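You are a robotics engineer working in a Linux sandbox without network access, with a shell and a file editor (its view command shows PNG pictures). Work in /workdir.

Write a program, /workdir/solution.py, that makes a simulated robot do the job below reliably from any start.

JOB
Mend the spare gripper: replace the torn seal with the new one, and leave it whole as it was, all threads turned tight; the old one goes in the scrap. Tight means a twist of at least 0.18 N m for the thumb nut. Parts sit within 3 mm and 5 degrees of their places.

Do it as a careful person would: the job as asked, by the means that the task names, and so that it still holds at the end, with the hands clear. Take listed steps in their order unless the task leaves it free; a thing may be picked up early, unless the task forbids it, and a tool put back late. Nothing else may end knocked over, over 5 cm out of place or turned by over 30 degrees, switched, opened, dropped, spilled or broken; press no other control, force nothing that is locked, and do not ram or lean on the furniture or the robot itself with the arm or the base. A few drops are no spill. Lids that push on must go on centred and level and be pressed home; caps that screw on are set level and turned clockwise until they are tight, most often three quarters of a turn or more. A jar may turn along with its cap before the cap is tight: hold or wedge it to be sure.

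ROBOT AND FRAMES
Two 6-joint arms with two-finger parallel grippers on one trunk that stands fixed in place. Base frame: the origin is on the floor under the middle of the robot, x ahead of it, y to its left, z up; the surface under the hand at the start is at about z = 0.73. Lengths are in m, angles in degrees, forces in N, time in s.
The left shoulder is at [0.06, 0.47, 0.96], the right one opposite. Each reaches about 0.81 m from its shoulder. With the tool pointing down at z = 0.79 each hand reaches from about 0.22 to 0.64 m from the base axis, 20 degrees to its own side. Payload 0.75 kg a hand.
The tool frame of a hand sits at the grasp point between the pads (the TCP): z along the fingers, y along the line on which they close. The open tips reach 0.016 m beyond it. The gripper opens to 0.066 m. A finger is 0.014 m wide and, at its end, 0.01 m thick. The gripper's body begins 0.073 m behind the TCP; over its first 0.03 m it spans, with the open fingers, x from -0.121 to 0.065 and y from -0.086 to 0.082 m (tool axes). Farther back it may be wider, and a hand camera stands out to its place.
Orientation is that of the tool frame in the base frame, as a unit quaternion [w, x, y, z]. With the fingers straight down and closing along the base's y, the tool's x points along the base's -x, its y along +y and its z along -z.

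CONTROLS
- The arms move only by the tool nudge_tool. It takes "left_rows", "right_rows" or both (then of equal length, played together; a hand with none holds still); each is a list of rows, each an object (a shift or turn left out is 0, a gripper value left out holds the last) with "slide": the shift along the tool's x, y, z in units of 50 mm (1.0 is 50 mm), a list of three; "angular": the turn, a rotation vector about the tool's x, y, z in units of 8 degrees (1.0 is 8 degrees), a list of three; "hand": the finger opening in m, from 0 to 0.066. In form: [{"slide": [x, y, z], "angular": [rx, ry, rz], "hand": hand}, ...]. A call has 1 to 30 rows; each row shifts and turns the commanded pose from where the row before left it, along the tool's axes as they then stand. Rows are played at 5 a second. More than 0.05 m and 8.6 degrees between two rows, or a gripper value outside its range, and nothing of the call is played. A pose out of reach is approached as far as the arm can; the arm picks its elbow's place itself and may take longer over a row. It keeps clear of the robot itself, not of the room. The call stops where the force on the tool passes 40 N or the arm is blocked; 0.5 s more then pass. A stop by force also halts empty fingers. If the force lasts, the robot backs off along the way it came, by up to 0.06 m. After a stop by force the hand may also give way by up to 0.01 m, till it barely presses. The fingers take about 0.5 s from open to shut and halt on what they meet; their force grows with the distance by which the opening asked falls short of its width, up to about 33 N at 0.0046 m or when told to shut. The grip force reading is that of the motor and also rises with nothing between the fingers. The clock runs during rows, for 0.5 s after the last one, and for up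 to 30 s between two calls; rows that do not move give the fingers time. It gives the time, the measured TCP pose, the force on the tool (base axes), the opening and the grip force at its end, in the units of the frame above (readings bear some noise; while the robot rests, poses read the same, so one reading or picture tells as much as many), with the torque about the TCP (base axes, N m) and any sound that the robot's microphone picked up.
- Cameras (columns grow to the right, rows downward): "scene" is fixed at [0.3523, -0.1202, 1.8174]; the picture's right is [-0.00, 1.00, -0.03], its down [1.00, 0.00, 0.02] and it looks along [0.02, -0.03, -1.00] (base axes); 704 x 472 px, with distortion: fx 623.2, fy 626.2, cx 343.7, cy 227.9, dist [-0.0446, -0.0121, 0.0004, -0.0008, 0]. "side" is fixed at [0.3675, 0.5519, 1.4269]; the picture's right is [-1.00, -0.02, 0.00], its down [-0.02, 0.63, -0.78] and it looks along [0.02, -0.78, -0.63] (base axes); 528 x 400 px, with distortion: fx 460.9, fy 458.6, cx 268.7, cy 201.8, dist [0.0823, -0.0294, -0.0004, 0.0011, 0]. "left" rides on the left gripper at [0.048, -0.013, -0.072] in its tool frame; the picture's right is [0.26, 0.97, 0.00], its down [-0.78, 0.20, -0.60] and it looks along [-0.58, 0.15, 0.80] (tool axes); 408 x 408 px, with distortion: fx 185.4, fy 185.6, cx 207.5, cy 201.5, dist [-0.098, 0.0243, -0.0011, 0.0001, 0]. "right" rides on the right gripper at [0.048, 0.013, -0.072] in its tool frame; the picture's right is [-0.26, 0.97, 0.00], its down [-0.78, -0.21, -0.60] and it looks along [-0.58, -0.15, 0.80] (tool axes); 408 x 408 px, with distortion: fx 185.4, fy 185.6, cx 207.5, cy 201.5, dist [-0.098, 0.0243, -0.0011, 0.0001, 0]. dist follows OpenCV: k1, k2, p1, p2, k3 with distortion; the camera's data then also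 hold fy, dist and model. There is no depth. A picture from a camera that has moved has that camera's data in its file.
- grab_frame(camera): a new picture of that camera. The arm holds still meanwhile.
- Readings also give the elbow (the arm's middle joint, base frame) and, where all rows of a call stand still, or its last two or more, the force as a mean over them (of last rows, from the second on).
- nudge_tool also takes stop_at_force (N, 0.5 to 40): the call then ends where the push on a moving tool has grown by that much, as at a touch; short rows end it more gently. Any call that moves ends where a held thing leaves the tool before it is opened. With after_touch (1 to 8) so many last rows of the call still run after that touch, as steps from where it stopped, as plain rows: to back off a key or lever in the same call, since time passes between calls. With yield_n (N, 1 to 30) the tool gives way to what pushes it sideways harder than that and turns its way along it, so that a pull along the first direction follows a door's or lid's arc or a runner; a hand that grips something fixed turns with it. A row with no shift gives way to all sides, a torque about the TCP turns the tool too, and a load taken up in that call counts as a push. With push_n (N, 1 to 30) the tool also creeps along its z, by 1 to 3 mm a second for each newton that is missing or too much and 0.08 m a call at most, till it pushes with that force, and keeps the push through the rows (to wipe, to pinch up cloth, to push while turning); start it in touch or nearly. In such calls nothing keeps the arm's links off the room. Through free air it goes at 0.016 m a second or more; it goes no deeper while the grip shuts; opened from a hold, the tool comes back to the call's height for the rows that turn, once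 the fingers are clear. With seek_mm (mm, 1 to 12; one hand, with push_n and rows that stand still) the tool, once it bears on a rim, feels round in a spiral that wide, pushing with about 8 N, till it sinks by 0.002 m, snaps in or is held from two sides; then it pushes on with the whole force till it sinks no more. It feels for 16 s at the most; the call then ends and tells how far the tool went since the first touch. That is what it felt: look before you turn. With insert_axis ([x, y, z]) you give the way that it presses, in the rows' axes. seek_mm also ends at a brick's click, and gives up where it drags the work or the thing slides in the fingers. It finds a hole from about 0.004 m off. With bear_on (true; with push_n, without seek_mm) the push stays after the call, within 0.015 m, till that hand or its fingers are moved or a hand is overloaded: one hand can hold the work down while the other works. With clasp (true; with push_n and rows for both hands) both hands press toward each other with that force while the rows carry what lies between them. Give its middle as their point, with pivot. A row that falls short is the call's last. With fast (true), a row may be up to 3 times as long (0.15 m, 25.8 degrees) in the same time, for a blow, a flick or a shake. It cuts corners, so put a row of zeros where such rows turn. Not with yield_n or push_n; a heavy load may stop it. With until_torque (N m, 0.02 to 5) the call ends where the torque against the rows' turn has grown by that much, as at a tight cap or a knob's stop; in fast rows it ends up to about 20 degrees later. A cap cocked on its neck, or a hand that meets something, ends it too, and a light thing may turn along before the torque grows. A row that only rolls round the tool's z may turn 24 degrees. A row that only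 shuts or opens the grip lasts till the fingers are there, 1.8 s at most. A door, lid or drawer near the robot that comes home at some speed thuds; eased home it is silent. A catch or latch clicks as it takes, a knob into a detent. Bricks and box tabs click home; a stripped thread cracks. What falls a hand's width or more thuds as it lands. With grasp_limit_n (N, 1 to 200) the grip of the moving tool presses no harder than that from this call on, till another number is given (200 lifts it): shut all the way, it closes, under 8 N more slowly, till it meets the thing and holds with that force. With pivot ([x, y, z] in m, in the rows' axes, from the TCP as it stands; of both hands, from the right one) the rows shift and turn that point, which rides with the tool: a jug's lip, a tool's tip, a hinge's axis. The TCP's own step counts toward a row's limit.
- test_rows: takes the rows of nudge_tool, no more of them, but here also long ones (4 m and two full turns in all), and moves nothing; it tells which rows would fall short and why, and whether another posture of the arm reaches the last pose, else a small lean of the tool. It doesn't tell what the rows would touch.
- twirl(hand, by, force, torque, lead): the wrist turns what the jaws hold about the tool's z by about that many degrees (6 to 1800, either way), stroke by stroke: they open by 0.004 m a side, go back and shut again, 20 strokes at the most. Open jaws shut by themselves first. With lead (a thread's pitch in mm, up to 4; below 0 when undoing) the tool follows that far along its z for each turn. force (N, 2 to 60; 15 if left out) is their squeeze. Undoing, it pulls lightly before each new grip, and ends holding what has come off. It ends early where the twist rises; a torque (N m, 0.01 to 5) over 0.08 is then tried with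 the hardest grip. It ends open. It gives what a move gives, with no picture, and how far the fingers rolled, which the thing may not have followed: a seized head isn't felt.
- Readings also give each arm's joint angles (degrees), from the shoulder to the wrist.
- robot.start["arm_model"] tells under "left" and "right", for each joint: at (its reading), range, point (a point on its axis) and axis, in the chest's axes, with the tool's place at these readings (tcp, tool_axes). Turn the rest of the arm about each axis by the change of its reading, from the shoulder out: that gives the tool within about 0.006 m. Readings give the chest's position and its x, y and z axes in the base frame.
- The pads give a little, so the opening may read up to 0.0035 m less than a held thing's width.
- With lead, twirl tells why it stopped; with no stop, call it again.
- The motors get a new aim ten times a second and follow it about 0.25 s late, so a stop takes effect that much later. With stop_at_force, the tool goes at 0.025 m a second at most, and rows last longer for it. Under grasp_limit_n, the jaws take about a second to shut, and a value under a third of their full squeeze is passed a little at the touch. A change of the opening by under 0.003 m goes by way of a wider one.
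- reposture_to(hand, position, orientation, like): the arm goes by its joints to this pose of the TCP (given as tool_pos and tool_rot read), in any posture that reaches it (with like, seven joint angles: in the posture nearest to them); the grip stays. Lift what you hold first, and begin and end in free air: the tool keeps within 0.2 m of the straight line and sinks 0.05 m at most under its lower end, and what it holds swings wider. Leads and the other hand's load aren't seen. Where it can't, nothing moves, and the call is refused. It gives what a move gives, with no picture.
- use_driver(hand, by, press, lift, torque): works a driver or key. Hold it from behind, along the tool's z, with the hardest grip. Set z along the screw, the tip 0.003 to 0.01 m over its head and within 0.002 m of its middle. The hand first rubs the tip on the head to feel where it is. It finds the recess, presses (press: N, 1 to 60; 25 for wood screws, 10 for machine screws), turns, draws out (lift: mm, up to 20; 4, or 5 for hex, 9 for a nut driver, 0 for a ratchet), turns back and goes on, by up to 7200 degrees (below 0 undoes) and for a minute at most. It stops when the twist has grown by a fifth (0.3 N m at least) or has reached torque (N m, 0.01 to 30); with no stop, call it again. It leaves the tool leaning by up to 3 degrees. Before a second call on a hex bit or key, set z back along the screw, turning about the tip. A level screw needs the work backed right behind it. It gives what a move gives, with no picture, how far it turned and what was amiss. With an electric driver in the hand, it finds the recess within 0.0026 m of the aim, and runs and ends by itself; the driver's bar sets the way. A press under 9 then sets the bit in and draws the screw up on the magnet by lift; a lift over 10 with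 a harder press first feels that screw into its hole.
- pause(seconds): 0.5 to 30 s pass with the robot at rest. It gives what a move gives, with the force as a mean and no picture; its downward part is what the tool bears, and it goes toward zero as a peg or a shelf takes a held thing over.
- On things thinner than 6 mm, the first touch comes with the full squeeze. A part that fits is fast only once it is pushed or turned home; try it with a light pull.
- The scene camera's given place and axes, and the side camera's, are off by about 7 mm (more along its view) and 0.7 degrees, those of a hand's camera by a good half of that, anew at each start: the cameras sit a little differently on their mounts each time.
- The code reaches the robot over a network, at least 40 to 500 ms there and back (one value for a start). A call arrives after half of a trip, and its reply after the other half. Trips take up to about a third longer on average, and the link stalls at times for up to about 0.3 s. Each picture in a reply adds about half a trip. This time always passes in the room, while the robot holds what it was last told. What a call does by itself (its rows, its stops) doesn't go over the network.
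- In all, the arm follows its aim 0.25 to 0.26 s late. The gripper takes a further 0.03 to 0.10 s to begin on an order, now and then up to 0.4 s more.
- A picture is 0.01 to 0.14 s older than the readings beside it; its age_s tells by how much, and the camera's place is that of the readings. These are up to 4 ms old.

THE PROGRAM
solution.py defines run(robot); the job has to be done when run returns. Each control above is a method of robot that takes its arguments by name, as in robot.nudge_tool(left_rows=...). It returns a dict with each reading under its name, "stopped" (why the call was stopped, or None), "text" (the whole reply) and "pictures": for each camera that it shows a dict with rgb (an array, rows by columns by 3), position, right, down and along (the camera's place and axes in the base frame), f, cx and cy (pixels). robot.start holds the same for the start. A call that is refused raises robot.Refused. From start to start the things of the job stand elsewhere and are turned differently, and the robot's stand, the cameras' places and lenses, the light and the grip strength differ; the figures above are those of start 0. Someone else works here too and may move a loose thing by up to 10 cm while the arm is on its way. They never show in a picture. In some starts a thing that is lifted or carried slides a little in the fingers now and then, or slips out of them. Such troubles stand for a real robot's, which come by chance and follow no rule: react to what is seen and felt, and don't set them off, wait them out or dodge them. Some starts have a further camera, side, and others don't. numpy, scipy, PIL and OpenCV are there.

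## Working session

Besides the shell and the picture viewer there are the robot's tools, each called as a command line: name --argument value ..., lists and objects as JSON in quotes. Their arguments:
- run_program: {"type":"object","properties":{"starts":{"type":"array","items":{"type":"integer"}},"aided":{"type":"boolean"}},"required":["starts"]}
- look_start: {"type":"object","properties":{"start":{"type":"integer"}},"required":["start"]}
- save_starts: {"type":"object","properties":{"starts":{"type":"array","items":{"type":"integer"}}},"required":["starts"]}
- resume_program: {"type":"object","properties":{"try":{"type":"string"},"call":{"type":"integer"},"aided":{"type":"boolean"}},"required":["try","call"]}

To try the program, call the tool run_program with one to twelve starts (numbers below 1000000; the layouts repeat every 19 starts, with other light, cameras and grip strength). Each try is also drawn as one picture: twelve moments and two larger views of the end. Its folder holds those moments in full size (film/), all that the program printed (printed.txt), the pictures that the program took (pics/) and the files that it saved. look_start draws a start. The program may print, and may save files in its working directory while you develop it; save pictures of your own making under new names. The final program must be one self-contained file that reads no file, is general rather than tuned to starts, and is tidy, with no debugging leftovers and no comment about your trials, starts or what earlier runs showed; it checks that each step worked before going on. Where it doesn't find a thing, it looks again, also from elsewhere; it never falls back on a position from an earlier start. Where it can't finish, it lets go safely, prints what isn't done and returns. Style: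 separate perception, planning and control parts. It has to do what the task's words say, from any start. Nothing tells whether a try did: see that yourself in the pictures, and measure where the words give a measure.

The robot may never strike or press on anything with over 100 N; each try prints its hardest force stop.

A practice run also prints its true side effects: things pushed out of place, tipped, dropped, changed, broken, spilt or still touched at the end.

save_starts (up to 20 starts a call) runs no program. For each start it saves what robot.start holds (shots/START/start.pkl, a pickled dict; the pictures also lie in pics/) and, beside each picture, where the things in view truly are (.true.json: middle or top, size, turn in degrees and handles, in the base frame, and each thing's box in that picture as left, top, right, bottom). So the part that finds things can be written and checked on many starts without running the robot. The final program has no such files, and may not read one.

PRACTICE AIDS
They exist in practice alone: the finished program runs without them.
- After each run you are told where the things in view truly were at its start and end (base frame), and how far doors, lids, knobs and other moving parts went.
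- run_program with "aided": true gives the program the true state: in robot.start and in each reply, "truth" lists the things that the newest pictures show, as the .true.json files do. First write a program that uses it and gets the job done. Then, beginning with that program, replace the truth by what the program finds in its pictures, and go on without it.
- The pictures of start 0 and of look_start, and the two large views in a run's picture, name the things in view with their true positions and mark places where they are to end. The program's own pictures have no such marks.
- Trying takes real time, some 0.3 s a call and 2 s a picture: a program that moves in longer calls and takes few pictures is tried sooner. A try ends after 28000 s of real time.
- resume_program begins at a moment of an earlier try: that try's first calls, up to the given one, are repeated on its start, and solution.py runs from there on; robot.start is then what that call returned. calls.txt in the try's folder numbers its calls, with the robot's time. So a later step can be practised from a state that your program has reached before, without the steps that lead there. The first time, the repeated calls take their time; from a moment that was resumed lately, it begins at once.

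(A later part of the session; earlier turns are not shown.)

```bash
cd /workdir && ls && wc -l src/* && cat build.sh && cat src/g_arm.py
```

```text
__pycache__
build.sh
calls.py
dev.py
devlog.py
e1.py
e10.py
e11.py
e12.py
e13.py
e14.py
e15.py
e16.py
e17.py
e18.py
e19.py
e2.py
e20.py
e21.py
e22.py
e23.py
e3.py
e4.py
e5.py
e6.py
e7.py
e8.py
e9.py
ed.py
exp1.py
exp2.py
exp3.py
exp4.py
exp5.py
expbase.py
jfit.py
kin_dev.py
lg.sh
model_dev.py
mont.py
off.py
pics
pv.py
runs
shots
solution.py
src
start0
t1.py
t10.py
t11.py
t12.py
t12b.py
t13.py
t14.py
t15.py
t16.py
t17.py
t18.py
t19.py
t2.py
t20.py
t21.py
t22.py
t23.py
t24.py
t25.py
t26.py
t27.py
t28.py
t29.py
t3.py
t30.py
t31.py
t32.py
t33.py
t34.py
t35.py
t36.py
t37.py
t38.py
t39.py
t4.py
t40.py
t41.py
t42.py
t43.py
t44.py
t45.py
t5.py
t6.py
t7.py
t8.py
t9.py
tmp
x_ck.py
x_ds.py
x_lean.py
x_monkey.py
x_r.py
x_res.py
x_survey.py
   116 src/a_geometry.py
   386 src/b_vision.py
   161 src/c_models.py
    94 src/d_calibration.py
   189 src/d_world.py
   258 src/d_zeyes.py
    86 src/e_kinematics.py
   427 src/f_planning.py
   115 src/f_rake.py
   219 src/g_arm.py
   316 src/h_skills.py
   162 src/z_job.py
  2529 total
#!/bin/bash
# usage: build.sh main.py [...]  (dev)   |  build.sh final
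cd /workdir
if [ "$1" = final ]; then cat src/[a-z]_*.py > solution.py; else cat src/[a-z]_*.py devlog.py "$@" > solution.py; fi
python3 -m py_compile solution.py


# ----------------------------------------------------------------------------
# Control: one arm
# ----------------------------------------------------------------------------

class Trouble(Exception):
    """A step did not work."""


class Slipped(Trouble):
    """The held thing has left the jaws."""


class Missing(Exception):
    """A thing is nowhere to be seen."""


def reading_pose(reply, side):
    w, x, y, z = reply[side + "_tool_rot"]
    return pose(reply[side + "_tool_pos"], Rotation.from_quat([x, y, z, w]).as_matrix())


class Friction:
    """Kalman filter over how far each joint's command must lie from its reading: by its sag, and by its play either
    way. The rows are relative, so it also finds by how much the robot's command has drifted from the one kept here."""

    PLAY = np.array([0.14, 0.55, 0.36, 0.15, 0.19, 0.18]) * DEG
    STRAY = np.array([0.08, 0.2, 0.18, 0.08, 0.12, 0.1]) * DEG
    WEIGHT = np.array([-1.15, -0.3, -0.4, 0.55]) * DEG

    def __init__(self, linkage):
        self.linkage = linkage
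        self.state = np.r_[np.zeros(6), self.PLAY, self.WEIGHT]
        self.covariance = np.diag(np.r_[self.STRAY, 0.22 * self.PLAY, np.full(4, 0.2 * DEG), np.zeros(6)] ** 2)

    @staticmethod
    def slope(q, way):
        upper, fore = np.sin(q[1]), np.sin(q[1] + q[2])
        weight = np.zeros((6, 4))
        weight[1], weight[2, 2] = (upper, fore, 0, way[1] * max(upper, 0)), fore
        return np.c_[np.eye(6), np.diag(way), weight]

    def aim(self, q, way=np.zeros(6)):
        """The command that brings the joints, each moving its way, to these angles, or with no way lets them rest."""
        return q + self.slope(q, way) @ self.state

    def doubt_command(self, q, angles):
        lever = self.linkage.jacobian(q, np.zeros(3)) * angles
        self.covariance[-6:, -6:] += lever @ lever.T

    def learn(self, q, way, short, travel):
        """Takes in how far each joint fell short of its aim after a move in free air; returns the command's drift."""
        keep = np.r_[np.full(6, np.exp(-0.1 - travel / (10 * DEG))), np.ones(16)]
        P = self.covariance * np.outer(keep, keep)
        P[:6, :6] += np.diag((1 - keep[:6] ** 2) * self.STRAY ** 2)
        moved = np.abs(way) == 1
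        slope = np.c_[self.slope(q, way), -np.linalg.inv(self.linkage.jacobian(q, np.zeros(3)))][moved]
        doubt = slope @ P @ slope.T + np.eye(moved.sum()) * (0.06 * DEG) ** 2
        gain, limit = P @ slope.T @ np.linalg.inv(doubt), 3 * np.sqrt(np.diag(doubt))
        state = np.r_[self.state, np.zeros(6)]
        state = keep * state + gain @ np.clip(short[moved] + slope @ (state - keep * state), -limit, limit)
        state[6:12] = np.clip(state[6:12], 0.5 * self.PLAY, 1.8 * self.PLAY)
        self.state, self.covariance = state[:-6], P - gain @ slope @ P
        return step(state[-6:])


class Arm:
    """Moves one hand to true poses in spite of its joints' offsets, sag and friction."""

    def __init__(self, robot, side, linkage, calibration):
        self.robot, self.side, self.linkage, self.calibration = robot, side, linkage, calibration
        self.reply = robot.start
        self.given_mount = inv(reading_pose(self.reply, side)) @ Picture(robot.start["pictures"][side]).reported
        self.mount = self.given_mount
        self.friction = Friction(linkage)
        self.command = linkage.tool(self.friction.aim(self.q))
        self.friction.doubt_command(self.q, 0.7 * DEG)
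        self.held = None
        self.heard = ""
        self.sightings = 0

    @property
    def q(self):
        return self.linkage.angles(reading_pose(self.reply, self.side))

    @property
    def tool(self):
        return self.calibration.true_tool(self.side, self.q)

    @property
    def width(self):
        return self.reply[self.side + "_gripper_width"]

    @property
    def force(self):
        return np.array(self.reply[self.side + "_wrist_force"])

    @property
    def twist(self):
        """The torque that resists a clockwise roll."""
        return -reading_pose(self.reply, self.side)[:3, 2] @ self.reply[self.side + "_moment"]

    def angles_for(self, T):
        return self.calibration.angles_for(self.side, T)

    def look(self):
        return View(self, self.robot.grab_frame(camera=self.side)["pictures"][self.side])

    def send(self, rows, **options):
        """Plays rows of (twist, opening); returns why the arm stopped early, if it did."""
        for first in range(0, len(rows), 30):
            batch, command = [], self.command
            for move, opening in rows[first:first + 30]:
                batch.append({"slide": (move[:3] / 0.05).tolist(), "angular": (move[3:] / (8 * DEG)).tolist()})
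                if opening is not None:
                    batch[-1]["hand"] = float(opening)
                command = command @ step(move)
            self.reply = self.robot.nudge_tool(**{self.side + "_rows": batch}, **options)
            stopped = self.reply["stopped"]
            self.command = reading_pose(self.reply, self.side) if stopped else command
            self.friction.doubt_command(self.q, 1.5 * Friction.PLAY if stopped else 0.025 * DEG)
            self.heard += " " + str(self.reply.get("heard") or "")
            if self.held and (self.width < 6 * MM or "left the tool" in (stopped or "")):
                raise Slipped(f"the {self.held.thing.name} slipped out of the jaws")
            if stopped:
                return stopped
        return None

    def rows_to(self, aims, opening=None):
        """The rows that command these angles one after another."""
        rows, here = [], self.command
        for q in aims:
            target = self.linkage.tool(q)
            whole = gap(here, target)
            parts = int(np.ceil(max(np.linalg.norm(whole[:3]) / 0.048, np.linalg.norm(whole[3:]) / (8.4 * DEG), 1e-6)))
            for remaining in range(parts, 0, -1):
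                move = gap(here, target) / remaining
                rows.append((move, None if rows else opening))
                here = here @ step(move)
        return rows

    def follow(self, path, opening=None, free=True, **options):
        """Runs along a list of angles, leading each joint by its friction, and relaxes at the end."""
        start = here = self.q
        way, aims = np.zeros(6), []
        for q in path:
            way, here = np.clip(way + (q - here) / (0.05 * DEG), -1, 1), q
            aims.append(self.friction.aim(q, way))
        stopped = self.send(self.rows_to([*aims, aims[-1], aims[-1], self.friction.aim(here)], opening), **options)
        if free and not stopped:
            self.command = self.friction.learn(here, way, here - self.q, np.abs(here - start)[:3].max()) @ self.command
        return stopped

    def glide(self, *legs, **options):
        """Moves the tool along straight legs, each a pose and a pace per row, with eased corners and ends."""
        track = [self.tool]
        for T, pace in legs:
            track += trace(track[-1], T, self.angles_for, pace)
        return self.follow(eased(np.array([self.q, *map(self.angles_for, track[1:])])), **options)

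    def relax(self, opening=None):
        """Takes the push off the hand where it stands, and then sets the jaws."""
        rows = self.rows_to([self.friction.aim(self.q)])
        self.send(rows if opening is None else [*rows, (np.zeros(6), opening), (np.zeros(6), None)])

    def grip(self, opening):
        """Sets the jaws, a little higher up if their tips catch on what is under them; returns how wide they stand."""
        for _ in range(3):
            if not self.send([(np.zeros(6), opening), (np.zeros(6), None)]):
                return self.width
            self.sink(-1.5 * MM)
        raise Trouble(f"the {self.side} jaws are blocked")

    def roll(self, angle, rate=22 * DEG, **options):
        count = int(np.ceil(abs(angle) / rate))
        return self.send([(np.r_[np.zeros(5), angle / count], None)] * count, **options)

    def lever(self, point):
        """How a point of the tool moves, and the tool turns, with each joint."""
        return self.linkage.jacobian(self.q, apply(reading_pose(self.reply, self.side), point))

    def settle(self, T, point=(0, 0, 0), across=1.0 * MM, height=1.5 * MM, spin=1.0 * DEG, tries=3, free=True):
        """Brings a point of the tool to where it is with the tool at T, by the shoulder and the wrist if they can."""
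        for left in range(tries, -1, -1):
            now = self.tool
            miss = np.r_[apply(T, point) - apply(now, point), rotvec(T[:3, :3] @ now[:3, :3].T)]
            sideways, askew = np.linalg.norm(miss[:2]), np.linalg.norm(miss[3:5]) > 1.6 * DEG
            if sideways < across and abs(miss[2]) < height and abs(miss[5]) < spin and not askew:
                return True
            if not left:
                return False
            change = self.angles_for(T) - self.q
            if not askew and sideways < 3 * MM and abs(miss[2]) < 6 * MM:
                used = [True, True, abs(miss[2]) > 0.8 * height, abs(miss[5]) > 0.6 * spin]
                joints, axes = np.array([3, 4, 1, 5])[used], np.array([0, 1, 2, 5])[used]
                change = np.zeros(6)
                change[joints] = np.linalg.lstsq(self.lever(point)[np.ix_(axes, joints)], miss[axes], rcond=None)[0]
            if self.follow([self.q + change], free=free):
                return False

    def lifted(self, T, height):
        """The pose from which the shoulder alone lowers the tool by that height to T."""
        q = self.angles_for(T)
        q[1] += height / self.linkage.jacobian(q)[2, 1]
        return self.calibration.true_tool(self.side, q)

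    def sink(self, depth):
        """Lowers the tool by the shoulder alone, so that the other joints' friction cannot bend its way."""
        change = np.eye(6)[1] * -depth / self.lever(np.zeros(3))[2, 1]
        return self.follow([self.q + part * change for part in (0.25, 0.5, 0.75, 1)], free=False)

    def stir(self, depth, point, centre, radius):
        """Bears down like sink while the wrist leads a point of the tool in a spiral round a centre nearby."""
        lever = self.lever(point)
        down = np.eye(6)[1] * -depth / lever[2, 1]
        sideways = np.eye(6)[:, 3:5] @ np.linalg.inv(lever[:2, 3:5])
        spiral = [radius * np.sin(angle) * rot((0, 0, 6 * angle))[:2, 0] for angle in np.linspace(0, np.pi, 22)]
        return self.follow([self.q + down + sideways @ (centre + offset) for offset in spiral], free=False)
```

```bash
cd /workdir && cat src/h_skills.py
```

```text
# ----------------------------------------------------------------------------
# Control: what the hands can do
# ----------------------------------------------------------------------------

CRUISE, CAREFUL, GENTLE = 32 * MM, 9 * MM, 5 * MM       # the tool's way in one row
SAG = 9 * MM                                             # how far a held thing may slide or droop on its way
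PRESS = 3 * MM                                           # how far a thing is aimed beyond where it comes to rest
BORNE = 9                                                # N from below, beyond which it surely has
STROKE, NUT_CLEAR = 155 * DEG, 34 * MM                   # half a stroke of the wrist; the jaws' opening between strokes
NUT_GRIP = 23 * MM                                       # the tool over a nut's seat, with its tips clear of the plate
SNUG, FIRM, TIGHT = 0.12, 0.23, 0.31                     # N m beyond the wrist's own friction


class Hands:
    """Looks, takes, carries, fits and screws, with one hand over the bench at a time."""

    def __init__(self, bench, arms):
        self.bench, self.arms, self.eyes = bench, arms, Eyes(bench)
        self.headroom = 18 * MM

    def travel(self, arm, goal, opening=None):
        """Sends the other hand home and goes to a pose."""
        for other in self.arms:
            if other is not arm:
                self.go_home(other)
        self.cross(arm, goal, opening)

    def cross(self, arm, goal, opening=None):
        """Goes to a pose over whatever is in the way."""
        points = loaded_points(arm, max(arm.width, opening or 0))
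        rise, *way = route(arm, goal, Terrain(self.bench), points, self.headroom + (SAG if arm.held else 0))
        if arm.glide((rise, CAREFUL), *((T, CRUISE) for T in way), (goal, CAREFUL), opening=opening):
            self.headroom += 15 * MM
            self.bench.shun(goal[:3, 3])
            raise Trouble(f"the {arm.side} hand met something on its way")

    def go_home(self, arm):
        if np.linalg.norm(arm.tool[:3, 3] - home_of(arm)[:3, 3]) > 40 * MM:
            self.cross(arm, home_of(arm))

    def look_at(self, arm, target, height, yaw=0.0):
        """A view of a point from that high over the table, or None if the arm cannot get one."""
        T = viewpoint(arm, target, height, Terrain(self.bench), yaw)
        if T is None:
            return None
        self.travel(arm, T, None if arm.held else OPEN)
        return arm.look()

    def look_past(self, arm, T):
        """A view from beside a pose, so that the held thing does not hide what is under it."""
        self.travel(arm, min((T @ shift(y=side * 60 * MM) for side in (1, -1)), key=lambda T: T[0, 3]))
        return arm.look()

    def find(self, thing):
        """Looks for a thing round where it was last seen, from one place after another; after several sightings
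        that came to nothing, from other places first."""
        looks = search_pattern(thing.last_seen, self.bench.stand[:3, 3])
        first = 2 * max(len(thing.tried) - 2, 0) % len(looks)
        for target, height, yaw, radius in looks[first:] + looks[:first]:
            arm = min([arm for arm in self.arms if arm.held] or self.arms,
                      key=lambda arm: np.linalg.norm(target - arm.linkage.shoulder) + 0.1 * self.arms.index(arm))
            view = self.look_at(arm, target, height, yaw * DEG)
            if view is None:
                continue
            self.eyes.sight_tray(view)
            for leaning in (False, True)[len(thing.tried) > 1:]:
                T = self.eyes.search(view, thing, target, radius, leaning)
                if T is not None:
                    return self.bench.note(thing, T)
        raise Missing(f"the {thing.name} cannot be found")

    def confirm(self, view, thing):
        if not self.eyes.verify(view, thing):
            raise Trouble(f"the {thing.name} is not where it was")

    def reach(self, plan):
        """Brings the open jaws round a thing; returns the tool's aim."""
        arm, hold, thing = plan.arm, plan.hold, plan.hold.thing
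        thing.tried.append(plan.tool)
        self.travel(arm, backed(plan.tool, hover_height(hold)), hold.grasp.opening)
        view = arm.look()
        if not thing.seated:
            self.eyes.sight_tray(view)
        self.confirm(view, thing)
        T = adjusted(self.bench, plan)
        if T is None:
            raise Trouble(f"the {thing.name} lies otherwise than planned")
        above = backed(T, hover_height(hold) - 22 * MM)
        arm.glide((above, CAREFUL))
        arm.settle(above, across=1.8 * MM, height=5 * MM, spin=2 * DEG)
        stopped = arm.glide((T, CAREFUL), free=False)
        if not stopped:
            arm.settle(T, across=2 * MM, height=1.2 * MM, spin=3 * DEG, tries=2, free=False)
        if stopped or gap(arm.tool, T)[2] > 6.5 * MM:
            raise Trouble(f"the jaws met something on their way to the {thing.name}")
        return T

    def take(self, plan):
        arm, hold, thing = plan.arm, plan.hold, plan.hold.thing
        T = self.reach(plan)
        if thing.kind is NUT and thing.seated:
            resting = self.unscrew(arm, thing)
            hold.T = shift(z=resting[2, 3] - self.bench.where(thing)[2, 3] - hold.T[2, 3]) @ hold.T
        elif abs(arm.grip(0) - hold.grasp.width) < 3 * MM:
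            hold.T = shift(*gap(arm.tool, T)[:3] * (1, 0, 1)) @ hold.T
        else:
            raise Trouble(f"the jaws did not close well on the {thing.name}")
        arm.held, thing.tried = hold, []
        self.bench.lose(thing, arm.tool[:3, 3])
        move = way_out(arm, self.bench)
        if move is not None:
            raised = shift(z=7 * MM) @ arm.tool
            arm.glide((raised, GENTLE), (move @ raised, GENTLE), free=False)

    def let_go(self, arm):
        """Opens the jaws without first easing off, backs away and looks at what was left there; returns that view."""
        hold, thing = arm.held, arm.held.thing
        self.bench.note(thing, tidied(thing.kind, arm.tool @ hold.T))
        arm.held = None
        arm.grip(hold.grasp.release)
        arm.glide((backed(arm.tool, hover_height(hold)), CAREFUL))
        view = arm.look()
        self.confirm(view, thing)
        return view

    def set_down(self, arm, goal):
        T = goal @ inv(arm.held.T)
        self.travel(arm, shift(z=14 * MM) @ T)
        for height in (PRESS / 2, -PRESS):
            if arm.glide((shift(z=height) @ T, GENTLE), free=False) or arm.force[2] > BORNE:
                break
        return self.let_go(arm)

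    def scrap(self, arm, goal):
        """Lays the held thing into the tray, after a look past it to see that the tray is still there."""
        bench, hold = self.bench, arm.held
        view = self.look_past(arm, shift(z=70 * MM) @ goal @ inv(hold.T))
        self.eyes.check_hold(view)
        if not self.eyes.verify(view, bench.tray):
            self.find(bench.tray)
        goal, _ = best_goal(arm, hold, arm.tool, tray_goals(bench), Terrain(bench))
        if goal is None:
            raise Trouble(f"the {hold.thing.name} cannot go into the tray as it is held")
        self.confirm(self.set_down(arm, goal), bench.tray)

    def fit(self, arm, goal):
        """Threads the held part on to its posts or studs and lets it go on its seat."""
        hold, bench, thing = arm.held, self.bench, arm.held.thing
        seat = min((bench.seat_of(thing) @ alike for alike in thing.kind.alike),
                   key=lambda T: np.linalg.norm(gap(bench.stand @ T, goal)))
        gates = {NUT: [STUD_TOP], FINGER: [POST_TOP]}.get(thing.kind, [POST_TOP, STUD_TOP])

        def tool_at(height):
            return bench.stand @ shift(z=height - seat[2, 3]) @ seat @ inv(hold.T)

        def height():
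            return (arm.tool @ hold.T)[2, 3] - bench.level

        def passes(gate, radii):
            T = arm.lifted(tool_at(gate), 3.5 * MM)
            if np.linalg.norm(gap(arm.tool, T)[:3]) > 5 * MM:
                arm.glide((T, GENTLE))
            arm.settle(T, hold.T[:3, 3], across=0.7 * MM, height=2 * MM, spin=0.5 * MM / thing.kind.radius)
            for attempt in range(3):
                depth = height() - gate + (4 + attempt) * MM
                miss = apply(tool_at(gate), hold.T[:3, 3]) - apply(arm.tool, hold.T[:3, 3])
                if attempt:
                    arm.stir(depth, hold.T[:3, 3], miss[:2], radii[attempt])
                else:
                    arm.sink(depth)
                if height() < gate - 2.5 * MM:
                    return True
            return False

        for again, radii in enumerate((mm(0, 1.5, 3), mm(0, 3, 4.5), mm(0, 3, 6))):
            if again and thing.kind.slab:
                self.eyes.sight_stand(self.look_past(arm, tool_at(gates[0] + 45 * MM)))
            self.travel(arm, tool_at(gates[0] + 22 * MM))
            view = arm.look()
            if not self.eyes.check_hold(view):
                raise Trouble(f"the {thing.name} has shifted in the jaws")
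            self.eyes.sight_stand(view)
            if strain(arm, tool_at(seat[2, 3])) == np.inf or tool_at(0)[2, 2] > -np.cos(30 * DEG):
                raise Trouble(f"the {thing.name} sits too crooked in the jaws")
            if all(passes(gate, radii) for gate in gates):
                break
        else:
            raise Trouble(f"the {thing.name} does not go on")
        arm.heard = ""
        if thing.kind is not NUT:
            for beyond in mm(5, 8, 11, 14):
                arm.glide((tool_at(seat[2, 3] - beyond), GENTLE), free=False)
                if clicked(arm) if thing.kind is FINGER else height() < seat[2, 3] + 1.5 * MM:
                    break
        self.let_go(arm)
        thing.fast = thing.seated and (thing.kind is not NUT) and (thing.kind is not FINGER or clicked(arm))

    def push(self, thing, pusher, start, end):
        """Pushes a thing along, with the jaws or with a finger that is then put back."""
        arm, rake = pusher.arm, pusher.rake
        if rake:
            planned = rake.hold.T[:3, 3]
            self.take(rake)
        thing.tried.append(start)
        self.travel(arm, backed(start, STEP_IN), None if rake else PRONGS)
        view = arm.look()
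        self.confirm(view, thing)
        if rake:
            self.eyes.check_hold(view)
            start, end = (T @ shift(*planned - rake.hold.T[:3, 3]) for T in (start, end))
        stroke = end[:3, 3] - start[:3, 3]
        if arm.glide((start, GENTLE), free=False):
            raise Trouble(f"there is no room behind the {thing.name}")
        arm.settle(start, rake.hold.T[:3, 3] if rake else (0, 0, TIP_REACH), 2 * MM, tries=2, spin=3 * DEG, free=False)
        self.bench.lose(thing, self.bench.where(thing)[:3, 3] + stroke)
        clear = shift(*-RUN_UP * unit(stroke)) @ end
        if (arm.glide((end, GENTLE), free=False) or
                arm.glide((clear, GENTLE), (backed(end, STEP_IN), CAREFUL), free=False)):
            raise Trouble(f"the {thing.name} cannot be pushed that way")
        if rake:
            self.set_down(arm, rake.goal)

    def regrip(self, arm, nut, roll):
        """Opens the jaws a little, rolls the wrist back and takes the nut again."""
        arm.relax(NUT_CLEAR)
        T = pose((self.bench.stand @ nut.seat)[:3, 3] + (0, 0, NUT_GRIP), arm.tool[:3, :3])
        arm.settle(T, across=2.5 * MM, height=1.5 * MM, tries=2, free=False)
        arm.roll(roll - arm.q[5])
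        if abs(arm.grip(0) - 2 * NUT_RADIUS) > 3.5 * MM:
            raise Trouble("the jaws did not close well on the thumb nut")

    def unscrew(self, arm, nut):
        """Turns a nut back till it follows a light pull; returns the tool's pose from before that pull."""
        for _ in range(20):
            self.regrip(arm, nut, STROKE)
            arm.roll(-2 * STROKE)
            nut.turned -= STROKE - arm.q[5]
            if nut.turned < -0.05 * NUT_THREAD:
                nut.fast, nut.turned, before = False, 0.0, arm.tool
                arm.sink(-8 * MM)
                if arm.tool[2, 3] - before[2, 3] > 2 * MM:
                    return before
        raise Trouble("a thumb nut does not come off")

    def screw_down(self, arm, nut):
        """Turns a nut on till it is tight and stays so under a new grip, since jaws that rub somewhere feel like a
        tight nut too. One that binds too soon is turned back, to be started anew."""
        idle, bound = [], False
        for count in range(50):
            if not count or bound or arm.q[5] > STROKE - 15 * DEG:
                self.regrip(arm, nut, -STROKE)
            before, (angle, rate) = arm.q[5], (45, 3) if bound else (200, 8)
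            stopped = arm.roll(min(STROKE - before, angle * DEG), rate * DEG, until_torque=SNUG)
            nut.turned += arm.q[5] - before
            if not stopped:
                idle.append(arm.twist)
            tight = stopped and self.draws_tight(arm, np.clip(np.median(idle), 0.03, 0.1) if idle else 0.1)
            if tight and bound:
                if nut.turned < 0.7 * NUT_THREAD:
                    arm.glide((self.unscrew(arm, nut), GENTLE), free=False)
                return
            bound = tight
        raise Trouble("a thumb nut does not get tight")

    @staticmethod
    def draws_tight(arm, friction):
        """Turns on in small steps; true if the twist grows to the full, or if the jaws slip round at nearly that."""
        peak = 0
        for count in range(20):
            arm.roll(3 * DEG)
            twist = arm.twist - friction
            peak = max(peak, twist)
            if twist > TIGHT or (peak > FIRM and twist < peak - SNUG):
                return True
            if arm.q[5] > STROKE + 8 * DEG or (count > 2 and twist < SNUG / 2):
                break
        return False

    def tighten(self, plan):
        arm, nut = plan.arm, plan.hold.thing
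        self.reach(plan)
        self.screw_down(arm, nut)
        arm.relax(NUT_CLEAR)
        arm.glide((backed(arm.tool, hover_height(plan.hold)), CAREFUL))
        if not nut.turned:
            raise Trouble("a thumb nut did not start straight")
        nut.fast = True
        self.eyes.sight_stand(arm.look())

    def recover(self, trouble):
        """After a step that failed: puts down what is still held and backs away with open jaws."""
        for arm in self.arms:
            hold = arm.held
            if hold and not isinstance(trouble, Slipped):
                arm.relax()
                terrain, kind = Terrain(self.bench), hold.thing.kind
                for rest in kind.rests:
                    goals = table_goals(self.bench, hold.thing, self.arms[0], arm, terrain, rest, arm.tool[:3, 3])
                    goal, _ = best_goal(arm, hold, arm.tool, goals, terrain)
                    if goal is not None:
                        return self.set_down(arm, goal)
                room = terrain.clearance(arm.tool, loaded_points(arm, arm.width))
                arm.glide((shift(z=-max(room, 0)) @ arm.tool, CAREFUL), free=False)
            if hold:
                self.bench.lose(hold.thing, arm.tool[:3, 3])
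                arm.held = None
            if Terrain(self.bench).clearance(arm.tool, hand_points(arm.width)) < 15 * MM or hold:
                arm.relax(min(OPEN, max(arm.width, 20 * MM) + 10 * MM))
                arm.glide((backed(arm.tool, 40 * MM), CAREFUL), free=False)


def clicked(arm):
    """Whether a catch was heard to take, and not to come undone since."""
    return arm.heard.rfind("snap") > arm.heard.rfind("pop")
```

```bash
cd /workdir && cat src/z_job.py src/f_rake.py && cat ed.py lg.sh && cat devlog.py | head -150
```

```text
# ----------------------------------------------------------------------------
# The job
# ----------------------------------------------------------------------------

class Job:
    """Takes the spare gripper apart, changes its seal and puts it together again."""

    ATTEMPTS = 24

    def __init__(self, robot):
        start, sides = robot.start, ("right", "left")
        chest = pose(start["chest position"], Rotation.from_matrix(np.array(start["chest axes"]).T).as_matrix())
        linkages = {side: Linkage(start["arm_model"][side], chest) for side in sides}
        calibration = Calibration(linkages, {side: linkages[side].angles(reading_pose(start, side)) for side in sides})
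        self.robot, self.bench = robot, Bench(calibration)
        self.arms = [Arm(robot, side, linkages[side], calibration) for side in sides]
        self.hands = Hands(self.bench, self.arms)
        bench = self.bench
        self.steps = [*((thing, "table") for thing in (*bench.fingers, *bench.nuts, bench.plate)), (bench.torn, "tray"),
                      *((thing, "seat") for thing in (bench.seal, bench.plate, *bench.nuts, *bench.fingers))]

    def survey(self):
        """Finds the spare gripper, calibrates both hands on it, finds the tray and the new seal and maps the table."""
        bench = self.bench
        views = [self.calibrate_camera(arm) for arm in self.arms] + self.find_stand()
        self.arms.sort(key=lambda arm: np.linalg.norm(arm.linkage.shoulder - bench.stand[:3, 3]))
        views += self.calibrate_arms()
        self.spot(bench.tray, views, -0.2)
        self.spot(bench.seal, views[::-1], 0.2)
        for view in views:
            if view.arm is self.arms[0]:
                self.hands.eyes.sight_tray(view)
        T = bench.where(bench.seal)
        bench.note(bench.seal, upright((*T[:2, 3], bench.level + BLOCK_HIGH), yaw_of(T)))
        bench.chart(view.top(bench.level) for view in views)
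        reserve_spots(bench, *self.arms)

    def calibrate_camera(self, arm):
        """Takes a hand home and finds where its camera sits; returns the view from there."""
        first = View(arm, self.robot.start["pictures"][arm.side])
        arm.glide((home_of(arm), CRUISE), opening=OPEN)
        view = arm.look()
        arm.mount = fit_mount(arm, [first, view])
        return view

    def find_stand(self):
        """Looks down on the table from one place after another till the spare gripper shows; returns the views."""
        views = []
        for x, y in ((0.33, -0.15), (0.33, 0.15), (0.42, -0.2), (0.42, 0.2), (0.3, 0), (0.4, -0.4), (0.4, 0.4)):
            arm = self.arms[y > 0]
            self.hands.go_home(self.arms[y <= 0])
            arm.glide((upright((x, y, TABLE + 0.33)) @ FLIP, CRUISE))
            views.append(arm.look())
            if self.hands.eyes.sight_stand(views[-1]):
                return views
        raise Missing("the spare gripper cannot be found")

    def calibrate_arms(self):
        """Looks at the spare gripper twice with each hand; returns the views."""
        (worker, helper), views = self.arms, []
        for arm, aside, height, yaw in ((worker, (-0.02, -0.03), 0.28, 90), (worker, (-0.02, 0.03), 0.28, -90),
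                                        (helper, (0, 0), 0.3, 0), (helper, (-0.06, 0.05), 0.26, 25)):
            view = self.hands.look_at(arm, self.bench.stand[:3, 3] + (*aside, 0), height, yaw * DEG)
            if view:
                self.hands.eyes.sight_stand(view)
                views.append(view)
        return views

    def spot(self, thing, views, aside):
        """Finds a thing in one of the views, or else goes looking for it, first that far beside the spare gripper."""
        for view in views:
            T = self.hands.eyes.search(view, thing, view.camera[:3, 3], 0.35)
            if T is not None:
                return self.bench.note(thing, T)
        thing.last_seen = self.bench.stand[:3, 3] + (0, aside, 0)
        self.hands.find(thing)

    def arrived(self, thing, destination):
        if destination == "seat":
            return thing.seated and thing.fast
        if thing.seated:
            return False
        if destination == "tray":
            return self.bench.in_tray(thing) == 1
        return self.bench.height_of(thing) < 12 * MM and self.bench.in_tray(thing) == 0

    def advance(self, thing, destination):
        """Makes one move toward the destination."""
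        hands = self.hands
        plan = plan_move(self.bench, self.arms, thing, destination)
        if plan is None:
            return self.dislodge(thing)
        if destination == "seat" and thing.seated and thing.kind is NUT:
            return hands.tighten(plan)
        hands.take(plan)
        if not plan.final:
            hands.set_down(plan.arm, plan.goal)
        elif destination == "tray":
            hands.scrap(plan.arm, plan.goal)
        else:
            hands.fit(plan.arm, plan.goal)

    def dislodge(self, thing):
        """Makes room round a thing that cannot be taken: pulls off a finger, to push it into the open with."""
        bench = self.bench
        for finger in bench.fingers:
            if finger.seated and finger is not thing:
                self.steps.append((finger, "seat"))
                return self.advance(finger, "table")
        push = plan_push(bench, self.arms, thing)
        bench.pare()
        if not push:
            bench.lose(thing, bench.where(thing)[:3, 3])
            raise Trouble(f"there is no way to take the {thing.name}")
        self.hands.push(thing, *push)

    def bring(self, thing, destination):
        """Gets a thing to the table, into the tray or fast on its seat, in as many moves as it takes."""
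        trouble = None
        for _ in range(self.ATTEMPTS):
            try:
                if trouble:
                    self.hands.recover(trouble)
                trouble = None
                for wanted in (self.bench.tray, thing):
                    if self.bench.where(wanted) is None:
                        self.hands.find(wanted)
                if self.arrived(thing, destination):
                    return
                self.advance(thing, destination)
            except (Trouble, self.robot.Refused) as error:
                print("trying again:", error)
                trouble = error
        raise Trouble(f"the {thing.name} could not be brought to the {destination}")

    def mend(self):
        self.survey()
        while self.steps:
            self.bring(*self.steps[0])
            self.steps.pop(0)

    def withdraw(self, trouble):
        """Lets go of what is still held and takes the hands clear, as far as they can go."""
        for move in (partial(self.hands.recover, trouble), *(partial(self.hands.go_home, arm) for arm in self.arms)):
            try:
                move()
            except (Trouble, self.robot.Refused) as error:
                print("while withdrawing:", error)


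def run(robot):
    job, trouble = Job(robot), None
    try:
        job.mend()
    except Exception as error:                           # whatever went wrong, the hands still have to let go
        trouble = error
        print("stopped:", error)
    job.withdraw(trouble)
    for thing, destination in job.steps:
        print(f"not done: {thing.name} to the {destination}")


# ----------------------------------------------------------------------------
# Planning: pushing a thing out of a nook in which the hand cannot take it
# ----------------------------------------------------------------------------

RAKE_GRASPS = [Grasp(mm(0, -7, 68), (side, 0, 0), DOWN, 0, 6 * MM, 0, 19.5 * MM, 0, False) for side in (1, -1)]
PRONGS, RUN_UP, STEP_IN = 12 * MM, 9 * MM, 45 * MM       # the jaws' opening; the ways to the thing and down behind it
SLIDES = np.arange(0.015, 0.26, 0.015)
STANCES = sorted(((0.004 * lean + 0.04 * (yaw % 180 > 0) + 10 * abs(aside) + 12 * height,
                   turn(*lean * DEG * rot((0, 0, bearing * DEG))[:, 0]) @ turn(z=yaw * DEG) @ FLIP, aside, height)
                  for lean in (0, 10, 20, 32) for bearing in range(0, 360, 45) if lean or not bearing
                  for yaw in range(0, 360, 90) for aside in mm(0, 8, -8) for height in mm(2.5, 8.5, 35)),
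                 key=lambda stance: stance[0])


class Pusher:
    """An arm's bare jaws or, with the plan that takes it by its tip, a loose finger that reaches deeper."""

    def __init__(self, arm, rake=None):
        self.arm, self.rake, self.cost = arm, rake, 0.3 if rake else 0.0
        self.points = hand_points(rake.hold.grasp.width if rake else PRONGS)
        if rake:
            self.points = np.r_[self.points, apply(rake.hold.T, thing_points(FINGER))]

    def fits(self, T, terrain):
        return terrain.room(T, self.points) > 0 and strain(self.arm, T) < 0.1

    def gets_away(self, T, terrain):
        above = backed(T, STEP_IN)
        return (terrain.clearance(above, self.points) > 0 and strain(self.arm, above) < 0.1 and
                self.fits(backed(T, STEP_IN / 2), terrain) and forearm_clear(self.arm, T, terrain))

    def starts(self, points, way, terrain):
        """Poses of the tool with which it stands right behind the points, as (cost, pose), the cheapest first."""
        lowest = points[:, 2].min()
        ground = lowest if lowest > terrain.level + BODY_UNDER else terrain.level
        frame = upright((*points.mean(0)[:2], ground), np.arctan2(way[1], way[0]))
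        rear, top = apply(inv(frame), points)[:, 0].min(), points[:, 2].max() - ground
        for cost, stance, aside, height in STANCES:
            turned = apply(stance, self.points)
            above = turned[:, 2] - turned[:, 2].min()
            pushing = above < top - height
            if height < top - 4 * MM and np.all(self.points[pushing, 2] > WRIST[:, 2].max()):
                T = frame @ shift(rear - RUN_UP - turned[pushing, 0].max(), aside - turned[above < 6 * MM, 1].mean(),
                                  height - turned[:, 2].min()) @ stance
                if self.fits(T, terrain) and self.gets_away(T, terrain):
                    yield self.cost + cost, T


def openness(arms, point, terrain):
    """The share of the ways round in which a hand could stand upright on the table at a point."""
    poses = [upright((*point[:2], terrain.level + 25 * MM), yaw * DEG) @ FLIP for yaw in range(0, 360, 30)]
    return np.mean([terrain.clearance(T, hand_points(OPEN)) > 0 and min(strain(arm, T) for arm in arms) < 0.06
                    for T in poses])


def slides(bench, arms, thing, terrain):
    """The directions in which a thing can slide, each with the merits of where it gets to, step by step.
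    A slab that leans on something is best pushed off it."""
    kind, base, tight = thing.kind, bench.height_of(thing), Terrain(bench, thing, 0.0)
    barriers = np.where(bench.inland, tight.height if base > BODY_UNDER else tight.floor, np.inf) + bench.level
    place, core = bench.where(thing), thing_points(kind)
    core = apply(place, core - np.clip(core - kind.middle, -4 * MM, 4 * MM))
    core = core[barriers[cells(core)] < core[:, 2] + 3 * MM]
    downhill = kind.slab * np.sign(place[2, 2]) * place[:3, 2]

    def free(move):
        swept = core + np.linspace(0, 1, 2 + int(np.linalg.norm(move) / (3 * MM)))[:, None, None] * move
        return np.all(barriers[cells(swept)] < core[:, 2] + 3 * MM)

    def merit(way, length):
        end = apply(place, kind.middle) + length * way
        out = min(np.linalg.norm((end - bench.stand[:3, 3])[:2]), 0.15)
        room = np.sqrt(openness(arms, end, terrain)) + 3 * out + 8 * min(terrain.empty[cells(end)], 25 * MM)
        return room + 30 * min(length, 0.045) * (way @ downhill) - 1.2 * length - (length < 0.025)

    for angle in np.arange(0, 360, 15) * DEG:
        way = rot((0, 0, angle))[:, 0]
        merits = [merit(way, length) for length in takewhile(lambda length: free(length * way), SLIDES)]
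        if len(merits) > 1:
            yield way, merits


def plan_push(bench, arms, thing):
    """What to push a thing with, and the tool's poses where the stroke starts and ends; or None."""
    before, after, pushers = Terrain(bench), Terrain(bench, thing), [Pusher(arm) for arm in arms]
    for finger, arm in product(bench.fingers, arms):
        if finger is not thing and finger.loose is not None:
            place, terrain = bench.where(finger), Terrain(bench, finger)
            pushers += [Pusher(arm, Plan(arm, hold, place, T, place, cost))
                        for cost, T, hold in islice(feasible_grasps(arm, finger, place, terrain, RAKE_GRASPS), 1)]
    points = apply(bench.where(thing), thing_points(thing.kind))

    @lru_cache(None)
    def still_stuck(*move):
        T = shift(*move) @ bench.where(thing)
        T = shift(z=bench.ground(apply(T, thing.kind.middle), thing) - bench.level - bench.height_of(thing)) @ T
        return not any(any(feasible_grasps(arm, thing, T, after, GRASPS[thing.kind])) for arm in arms)

    best, bound = None, -np.inf
    ways = sorted(slides(bench, arms, thing, after), key=lambda slide: -max(slide[1]))
    for (way, merits), pusher in product(ways, pushers):
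        for cost, start in pusher.starts(points, way, before) if max(merits) - pusher.cost > bound else ():
            if max(merits) - cost <= bound:
                break
            for length, merit in zip(SLIDES, merits):
                end = shift(*(length + RUN_UP) * way) @ start
                if not pusher.fits(end, after):
                    break
                if merit - cost > bound and pusher.gets_away(end, after):
                    worth = merit - cost - 0.6 * still_stuck(*length * way)
                    if worth > bound:
                        best, bound = (pusher, start, end), worth
    return best
def sub(path, old, new):
    path=path if '/' in path or path.endswith('.py') else __import__('glob').glob('/workdir/src/%s*.py'%path)[0]
    s=open(path).read(); assert s.count(old)==1,(path,old,s.count(old)); open(path,'w').write(s.replace(old,new))
#!/bin/bash
# lg.sh run from_call to_call
grep -v "roll \|grip " runs/$1*/dev.txt | awk -v a=$2 -v b=$3 '$1>=a && $1<=b' | sed 's/^ *//; s/   */ /g' | cut -c1-${4:-170}


import pickle as _pickle, os as _os, time as _time, traceback as _tb
np.set_printoptions(precision=2,suppress=True,linewidth=190)
def fmt(t): return '[%s | %s]'%(' '.join('%.1f'%(x/MM) for x in t[:3]),' '.join('%.1f'%(x/DEG) for x in t[3:]))
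def fp(T): return 'None' if T is None else '(%.1f %.1f %.1f yaw %.0f tilt %.0f)'%(T[0,3]/MM,T[1,3]/MM,(T[2,3]-TABLE)/MM,yaw_of(T)/DEG,tilt_of(T)/DEG)
def ft(T):
    l,y=lean_and_yaw(T);return '(%.1f %.1f %.1f yaw %.0f lean %.0f)'%(T[0,3]/MM,T[1,3]/MM,(T[2,3]-TABLE)/MM,y/DEG,np.linalg.norm(l)/DEG)
_KINDS=('PLATE','NEW_SEAL','TORN_SEAL','NUT','FINGER','TRAY')
def _dump(obj,path,robot):
    G=globals()
    class P(_pickle.Pickler):
        def persistent_id(p,o):
            if o is robot: return ('robot',)
            if isinstance(o,type) and G.get(o.__name__) is o and o.__module__==Logged.__module__: return ('cls',o.__name__)
            if isinstance(o,Kind): return ('cls',[k for k in _KINDS if G[k] is o][0])
    with open(path,'wb') as f: P(f).dump(obj)
def _load(path,robot):
    G=globals()
    class U(_pickle.Unpickler):
        def persistent_load(u,i): return robot if i[0]=='robot' else G[i[1]]
    return U(open(path,'rb')).load()
class Logged:
    def __init__(s, robot):
        s._r = robot; s.start = robot.start; s.Refused = robot.Refused; s.log = [("start", {}, s._strip(robot.start))]; s.calls=0; s.truth=robot.start.get('truth',[]); s.time=0; s.pics=0
    @staticmethod
    def _strip(r):
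        r = dict(r)
        r["pictures"] = {c: {k: v for k, v in p.items() if k != "rgb"} for c, p in (r.get("pictures") or {}).items()}
        return r
    def __getattr__(s, name):
        def call(**kw):
            s.calls+=1; r = getattr(s._r, name)(**kw); s.time=r.get('time',s.time)
            s.log.append((name, kw, s._strip(r)))
            if name=='grab_frame': s.truth=r.get('truth',[]); s.pics+=1; s.raw=r['pictures'][kw['camera']]
            if r.get('stopped') or r.get('heard'): say('  !',r.get('stopped'),r.get('heard'))
            return r
        return call
    def note(s, kind, **kw):
        s.log.append((kind, kw, {}))
    def save(s):
        _dump(s.log,"log.pkl",s)
    def checkpoint(s,name,obj):
        _dump((s.calls,obj),'ck_%s.pkl'%name,s); say('CHECKPOINT',name)
    def restore(s,path):
        s.calls,obj=_load(path,s)
        return obj
ROBOT=None
def say(*a):
    with open('dev.txt','a') as f: print('%4d %4.0f'%(ROBOT.calls,ROBOT.time) if ROBOT else '',*a,file=f)
def _after(cls,name,f):
    old=getattr(cls,name)
    def new(self,*a,**k):
        t=_time.process_time();n=ROBOT.calls if ROBOT else 0
        r=old(self,*a,**k);f(self,r,a,k,_time.process_time()-t,(ROBOT.calls if ROBOT else 0)-n);return r
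    setattr(cls,name,new)
def _before(cls,name,f):
    old=getattr(cls,name)
    def new(self,*a,**k): f(self,a,k);return old(self,*a,**k)
    setattr(cls,name,new)
_TRUE={'finger':'gripper finger','new seal':'seal','scrap tray':'scrap tray'}
def _true(thing,T):
    if not ROBOT or T is None: return ''
    c=apply(T,thing.kind.middle);ts=[t for t in ROBOT.truth if t['name']==_TRUE.get(thing.name,thing.name) and 'centre' in t]
    if not ts: return ''
    t=min(ts,key=lambda t:np.linalg.norm(c-t['centre']));return 'true-bel %s tilt %s'%((t['centre']-c)/MM,t.get('tilt'))
_last={}
_refit=refit
def refit(*a,**k):
    _last['fit']=f=_refit(*a,**k);_last.setdefault('all',[]).append(f);return f
def _fits():
    fs=[f for f in _last.pop('all',[]) if f]
    return ' '.join('m%.2f/n%.0f'%(f.match,f.count) for f in sorted(fs,key=lambda f:-f.score)[:3])
def _note(kind,view,**kw):
    if ROBOT: ROBOT.note(kind,pic=view.number,side=view.arm.side,q=view.q,mount=view.arm.mount,width=view.width_,camera=view.camera,**kw)
def _view(s,r,a,k,dt,n): s.number=ROBOT.pics if ROBOT else 0;s.width_=s.arm.width;s.raw=a[1]
_after(View,'__init__',_view)
_sight=Eyes.sight_stand
def sight_stand(s,view,*a,**k):
    before=inv(s.bench.stand)@view.camera@inv(view.arm.mount);t=_time.process_time();r=_sight(s,view,*a,**k);f=_last.get('fit')
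    seen=inv(f.T)@inv(view.arm.mount) if f else before
    say('  stand p%d'%view.number,view.arm.side,r,_fits(),'innov',fmt(np.r_[seen[:3,3]-before[:3,3],rotvec(seen[:3,:3]@before[:3,:3].T)]),'%.1fs'%(_time.process_time()-t))
    _note('stand',view,ok=r,fit=f,on={i:(t.seated,t.fast) for i,t in enumerate(s.bench.things)},stand=s.bench.stand,held=view.arm.held and (view.arm.held.thing.name,view.arm.held.T));return r
Eyes.sight_stand=sight_stand
def _loc(s,r,a,k,dt,n):
    say('  locate p%d'%a[0].number,a[1].name,fp(r),_fits(),fmt(gap(s.bench.where(a[1]),r)) if r is not None else 'expected '+fp(s.bench.where(a[1])),_true(a[1],r if r is not None else s.bench.where(a[1])))
    _note('locate',a[0],name=a[1].name,T=r,prior=s.bench.where(a[1]))
_after(Eyes,'locate',_loc)
def _search(s,r,a,k,dt,n):
    say('  search p%d'%a[0].number,a[1].name,a[4:],fp(r),_fits(),_true(a[1],r),'%.1fs'%dt);_note('search',a[0],name=a[1].name,T=r,centre=a[2],radius=a[3])
_after(Eyes,'search',_search)
_hold=Eyes.check_hold
def check_hold(s,view):
    h=view.arm.held;T=h.T;r=_hold(s,view);say('  hold p%d'%view.number,r,_fits(),fmt(gap(T,h.T)),_true(h.thing,view.arm.tool@h.T));_note('hold',view,name=h.thing.name,T=h.T,prior=T);return r
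Eyes.check_hold=check_hold
def _settle(s,r,a,k,dt,n):
    p=a[1] if len(a)>1 else np.zeros(3)
    if n or not r: say('  settle',r,n,'miss',fmt(np.r_[apply(s.tool,p)-apply(a[0],p),rotvec(s.tool[:3,:3]@a[0][:3,:3].T)]))
_after(Arm,'settle',_settle)
def _state(tag):
    def f(s,r,a,k,dt,n): say('  '+tag,'%.1f'%(a[0]/MM),'tool',ft(s.tool),'part',fp(s.tool@s.held.T) if s.held else '','F',s.force,'w %.1f'%(s.width/MM))
    return f
for _n in ('sink','stir','grip'): _after(Arm,_n,_state(_n))
_after(Arm,'roll',lambda s,r,a,k,dt,n:say('  roll %.0f'%(a[0]/DEG),'q5 %.0f'%(s.q[5]/DEG),'twist %.3f'%s.twist,ft(s.tool),'F',s.force,'w %.1f'%(s.width/MM)) if s.width<.03 else 0)
_after(Hands,'cross',lambda s,r,a,k,dt,n:say('  went',a[0].side,ft(a[0].tool),'miss',(a[0].tool[:3,3]-a[1][:3,3])/MM,'F',a[0].force))
_before(Hands,'let_go',lambda s,a,k:say('  let go',fp(a[0].tool@a[0].held.T),'F',a[0].force))
_before(Job,'bring',lambda s,a,k:(ROBOT.checkpoint('%02d'%(12-len(s.steps)),s),say('BRING',a[0].name,a[1])))
_plan_move=plan_move
def plan_move(*a):
    t=_time.process_time();p=_plan_move(*a)
    say(' plan',*((p.arm.side,'final' if p.final else '','cost %.2f'%p.cost,'from',fp(p.place),'tool',ft(p.tool),'to',fp(p.goal),'tool',ft(p.goal@inv(p.hold.T))) if p else ('NONE',)),'%.1fs'%(_time.process_time()-t));return p
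_plan_push=plan_push
def plan_push(*a):
    t=_time.process_time();p=_plan_push(*a)
    say(' push',*((p[0].arm.side,'rake' if p[0].rake else 'jaws',fp(a[0].where(a[2])),ft(p[1]),ft(p[2])) if p else ('NONE',)),'%.1fs'%(_time.process_time()-t));return p
_mend=Job.mend
def mend(s):
    try: _mend(s)
    except (Trouble,Missing): raise
    except Exception: say('>>> CRASH',_tb.format_exc());raise
Job.mend=mend
_run=run
_print=print
def print(*a,**k):
    if 'file' in k: return _print(*a,**k)
    _print(*a,**k);say('>>>',*a)
def main(robot): _run(robot)
def resume(robot,path):
    job=robot.restore(path)
    for arm in job.arms: arm.reply=robot.start
    Job.__init__=lambda s,robot:s.__dict__.update(job.__dict__)
    Job.survey=lambda s:0
    _run(robot)
def run(robot):
    global ROBOT
    ROBOT=robot=Logged(robot)
    try: main(robot)
    except Exception: print(_tb.format_exc())
    finally: robot.save();say('END',robot.pics,'pictures')
```

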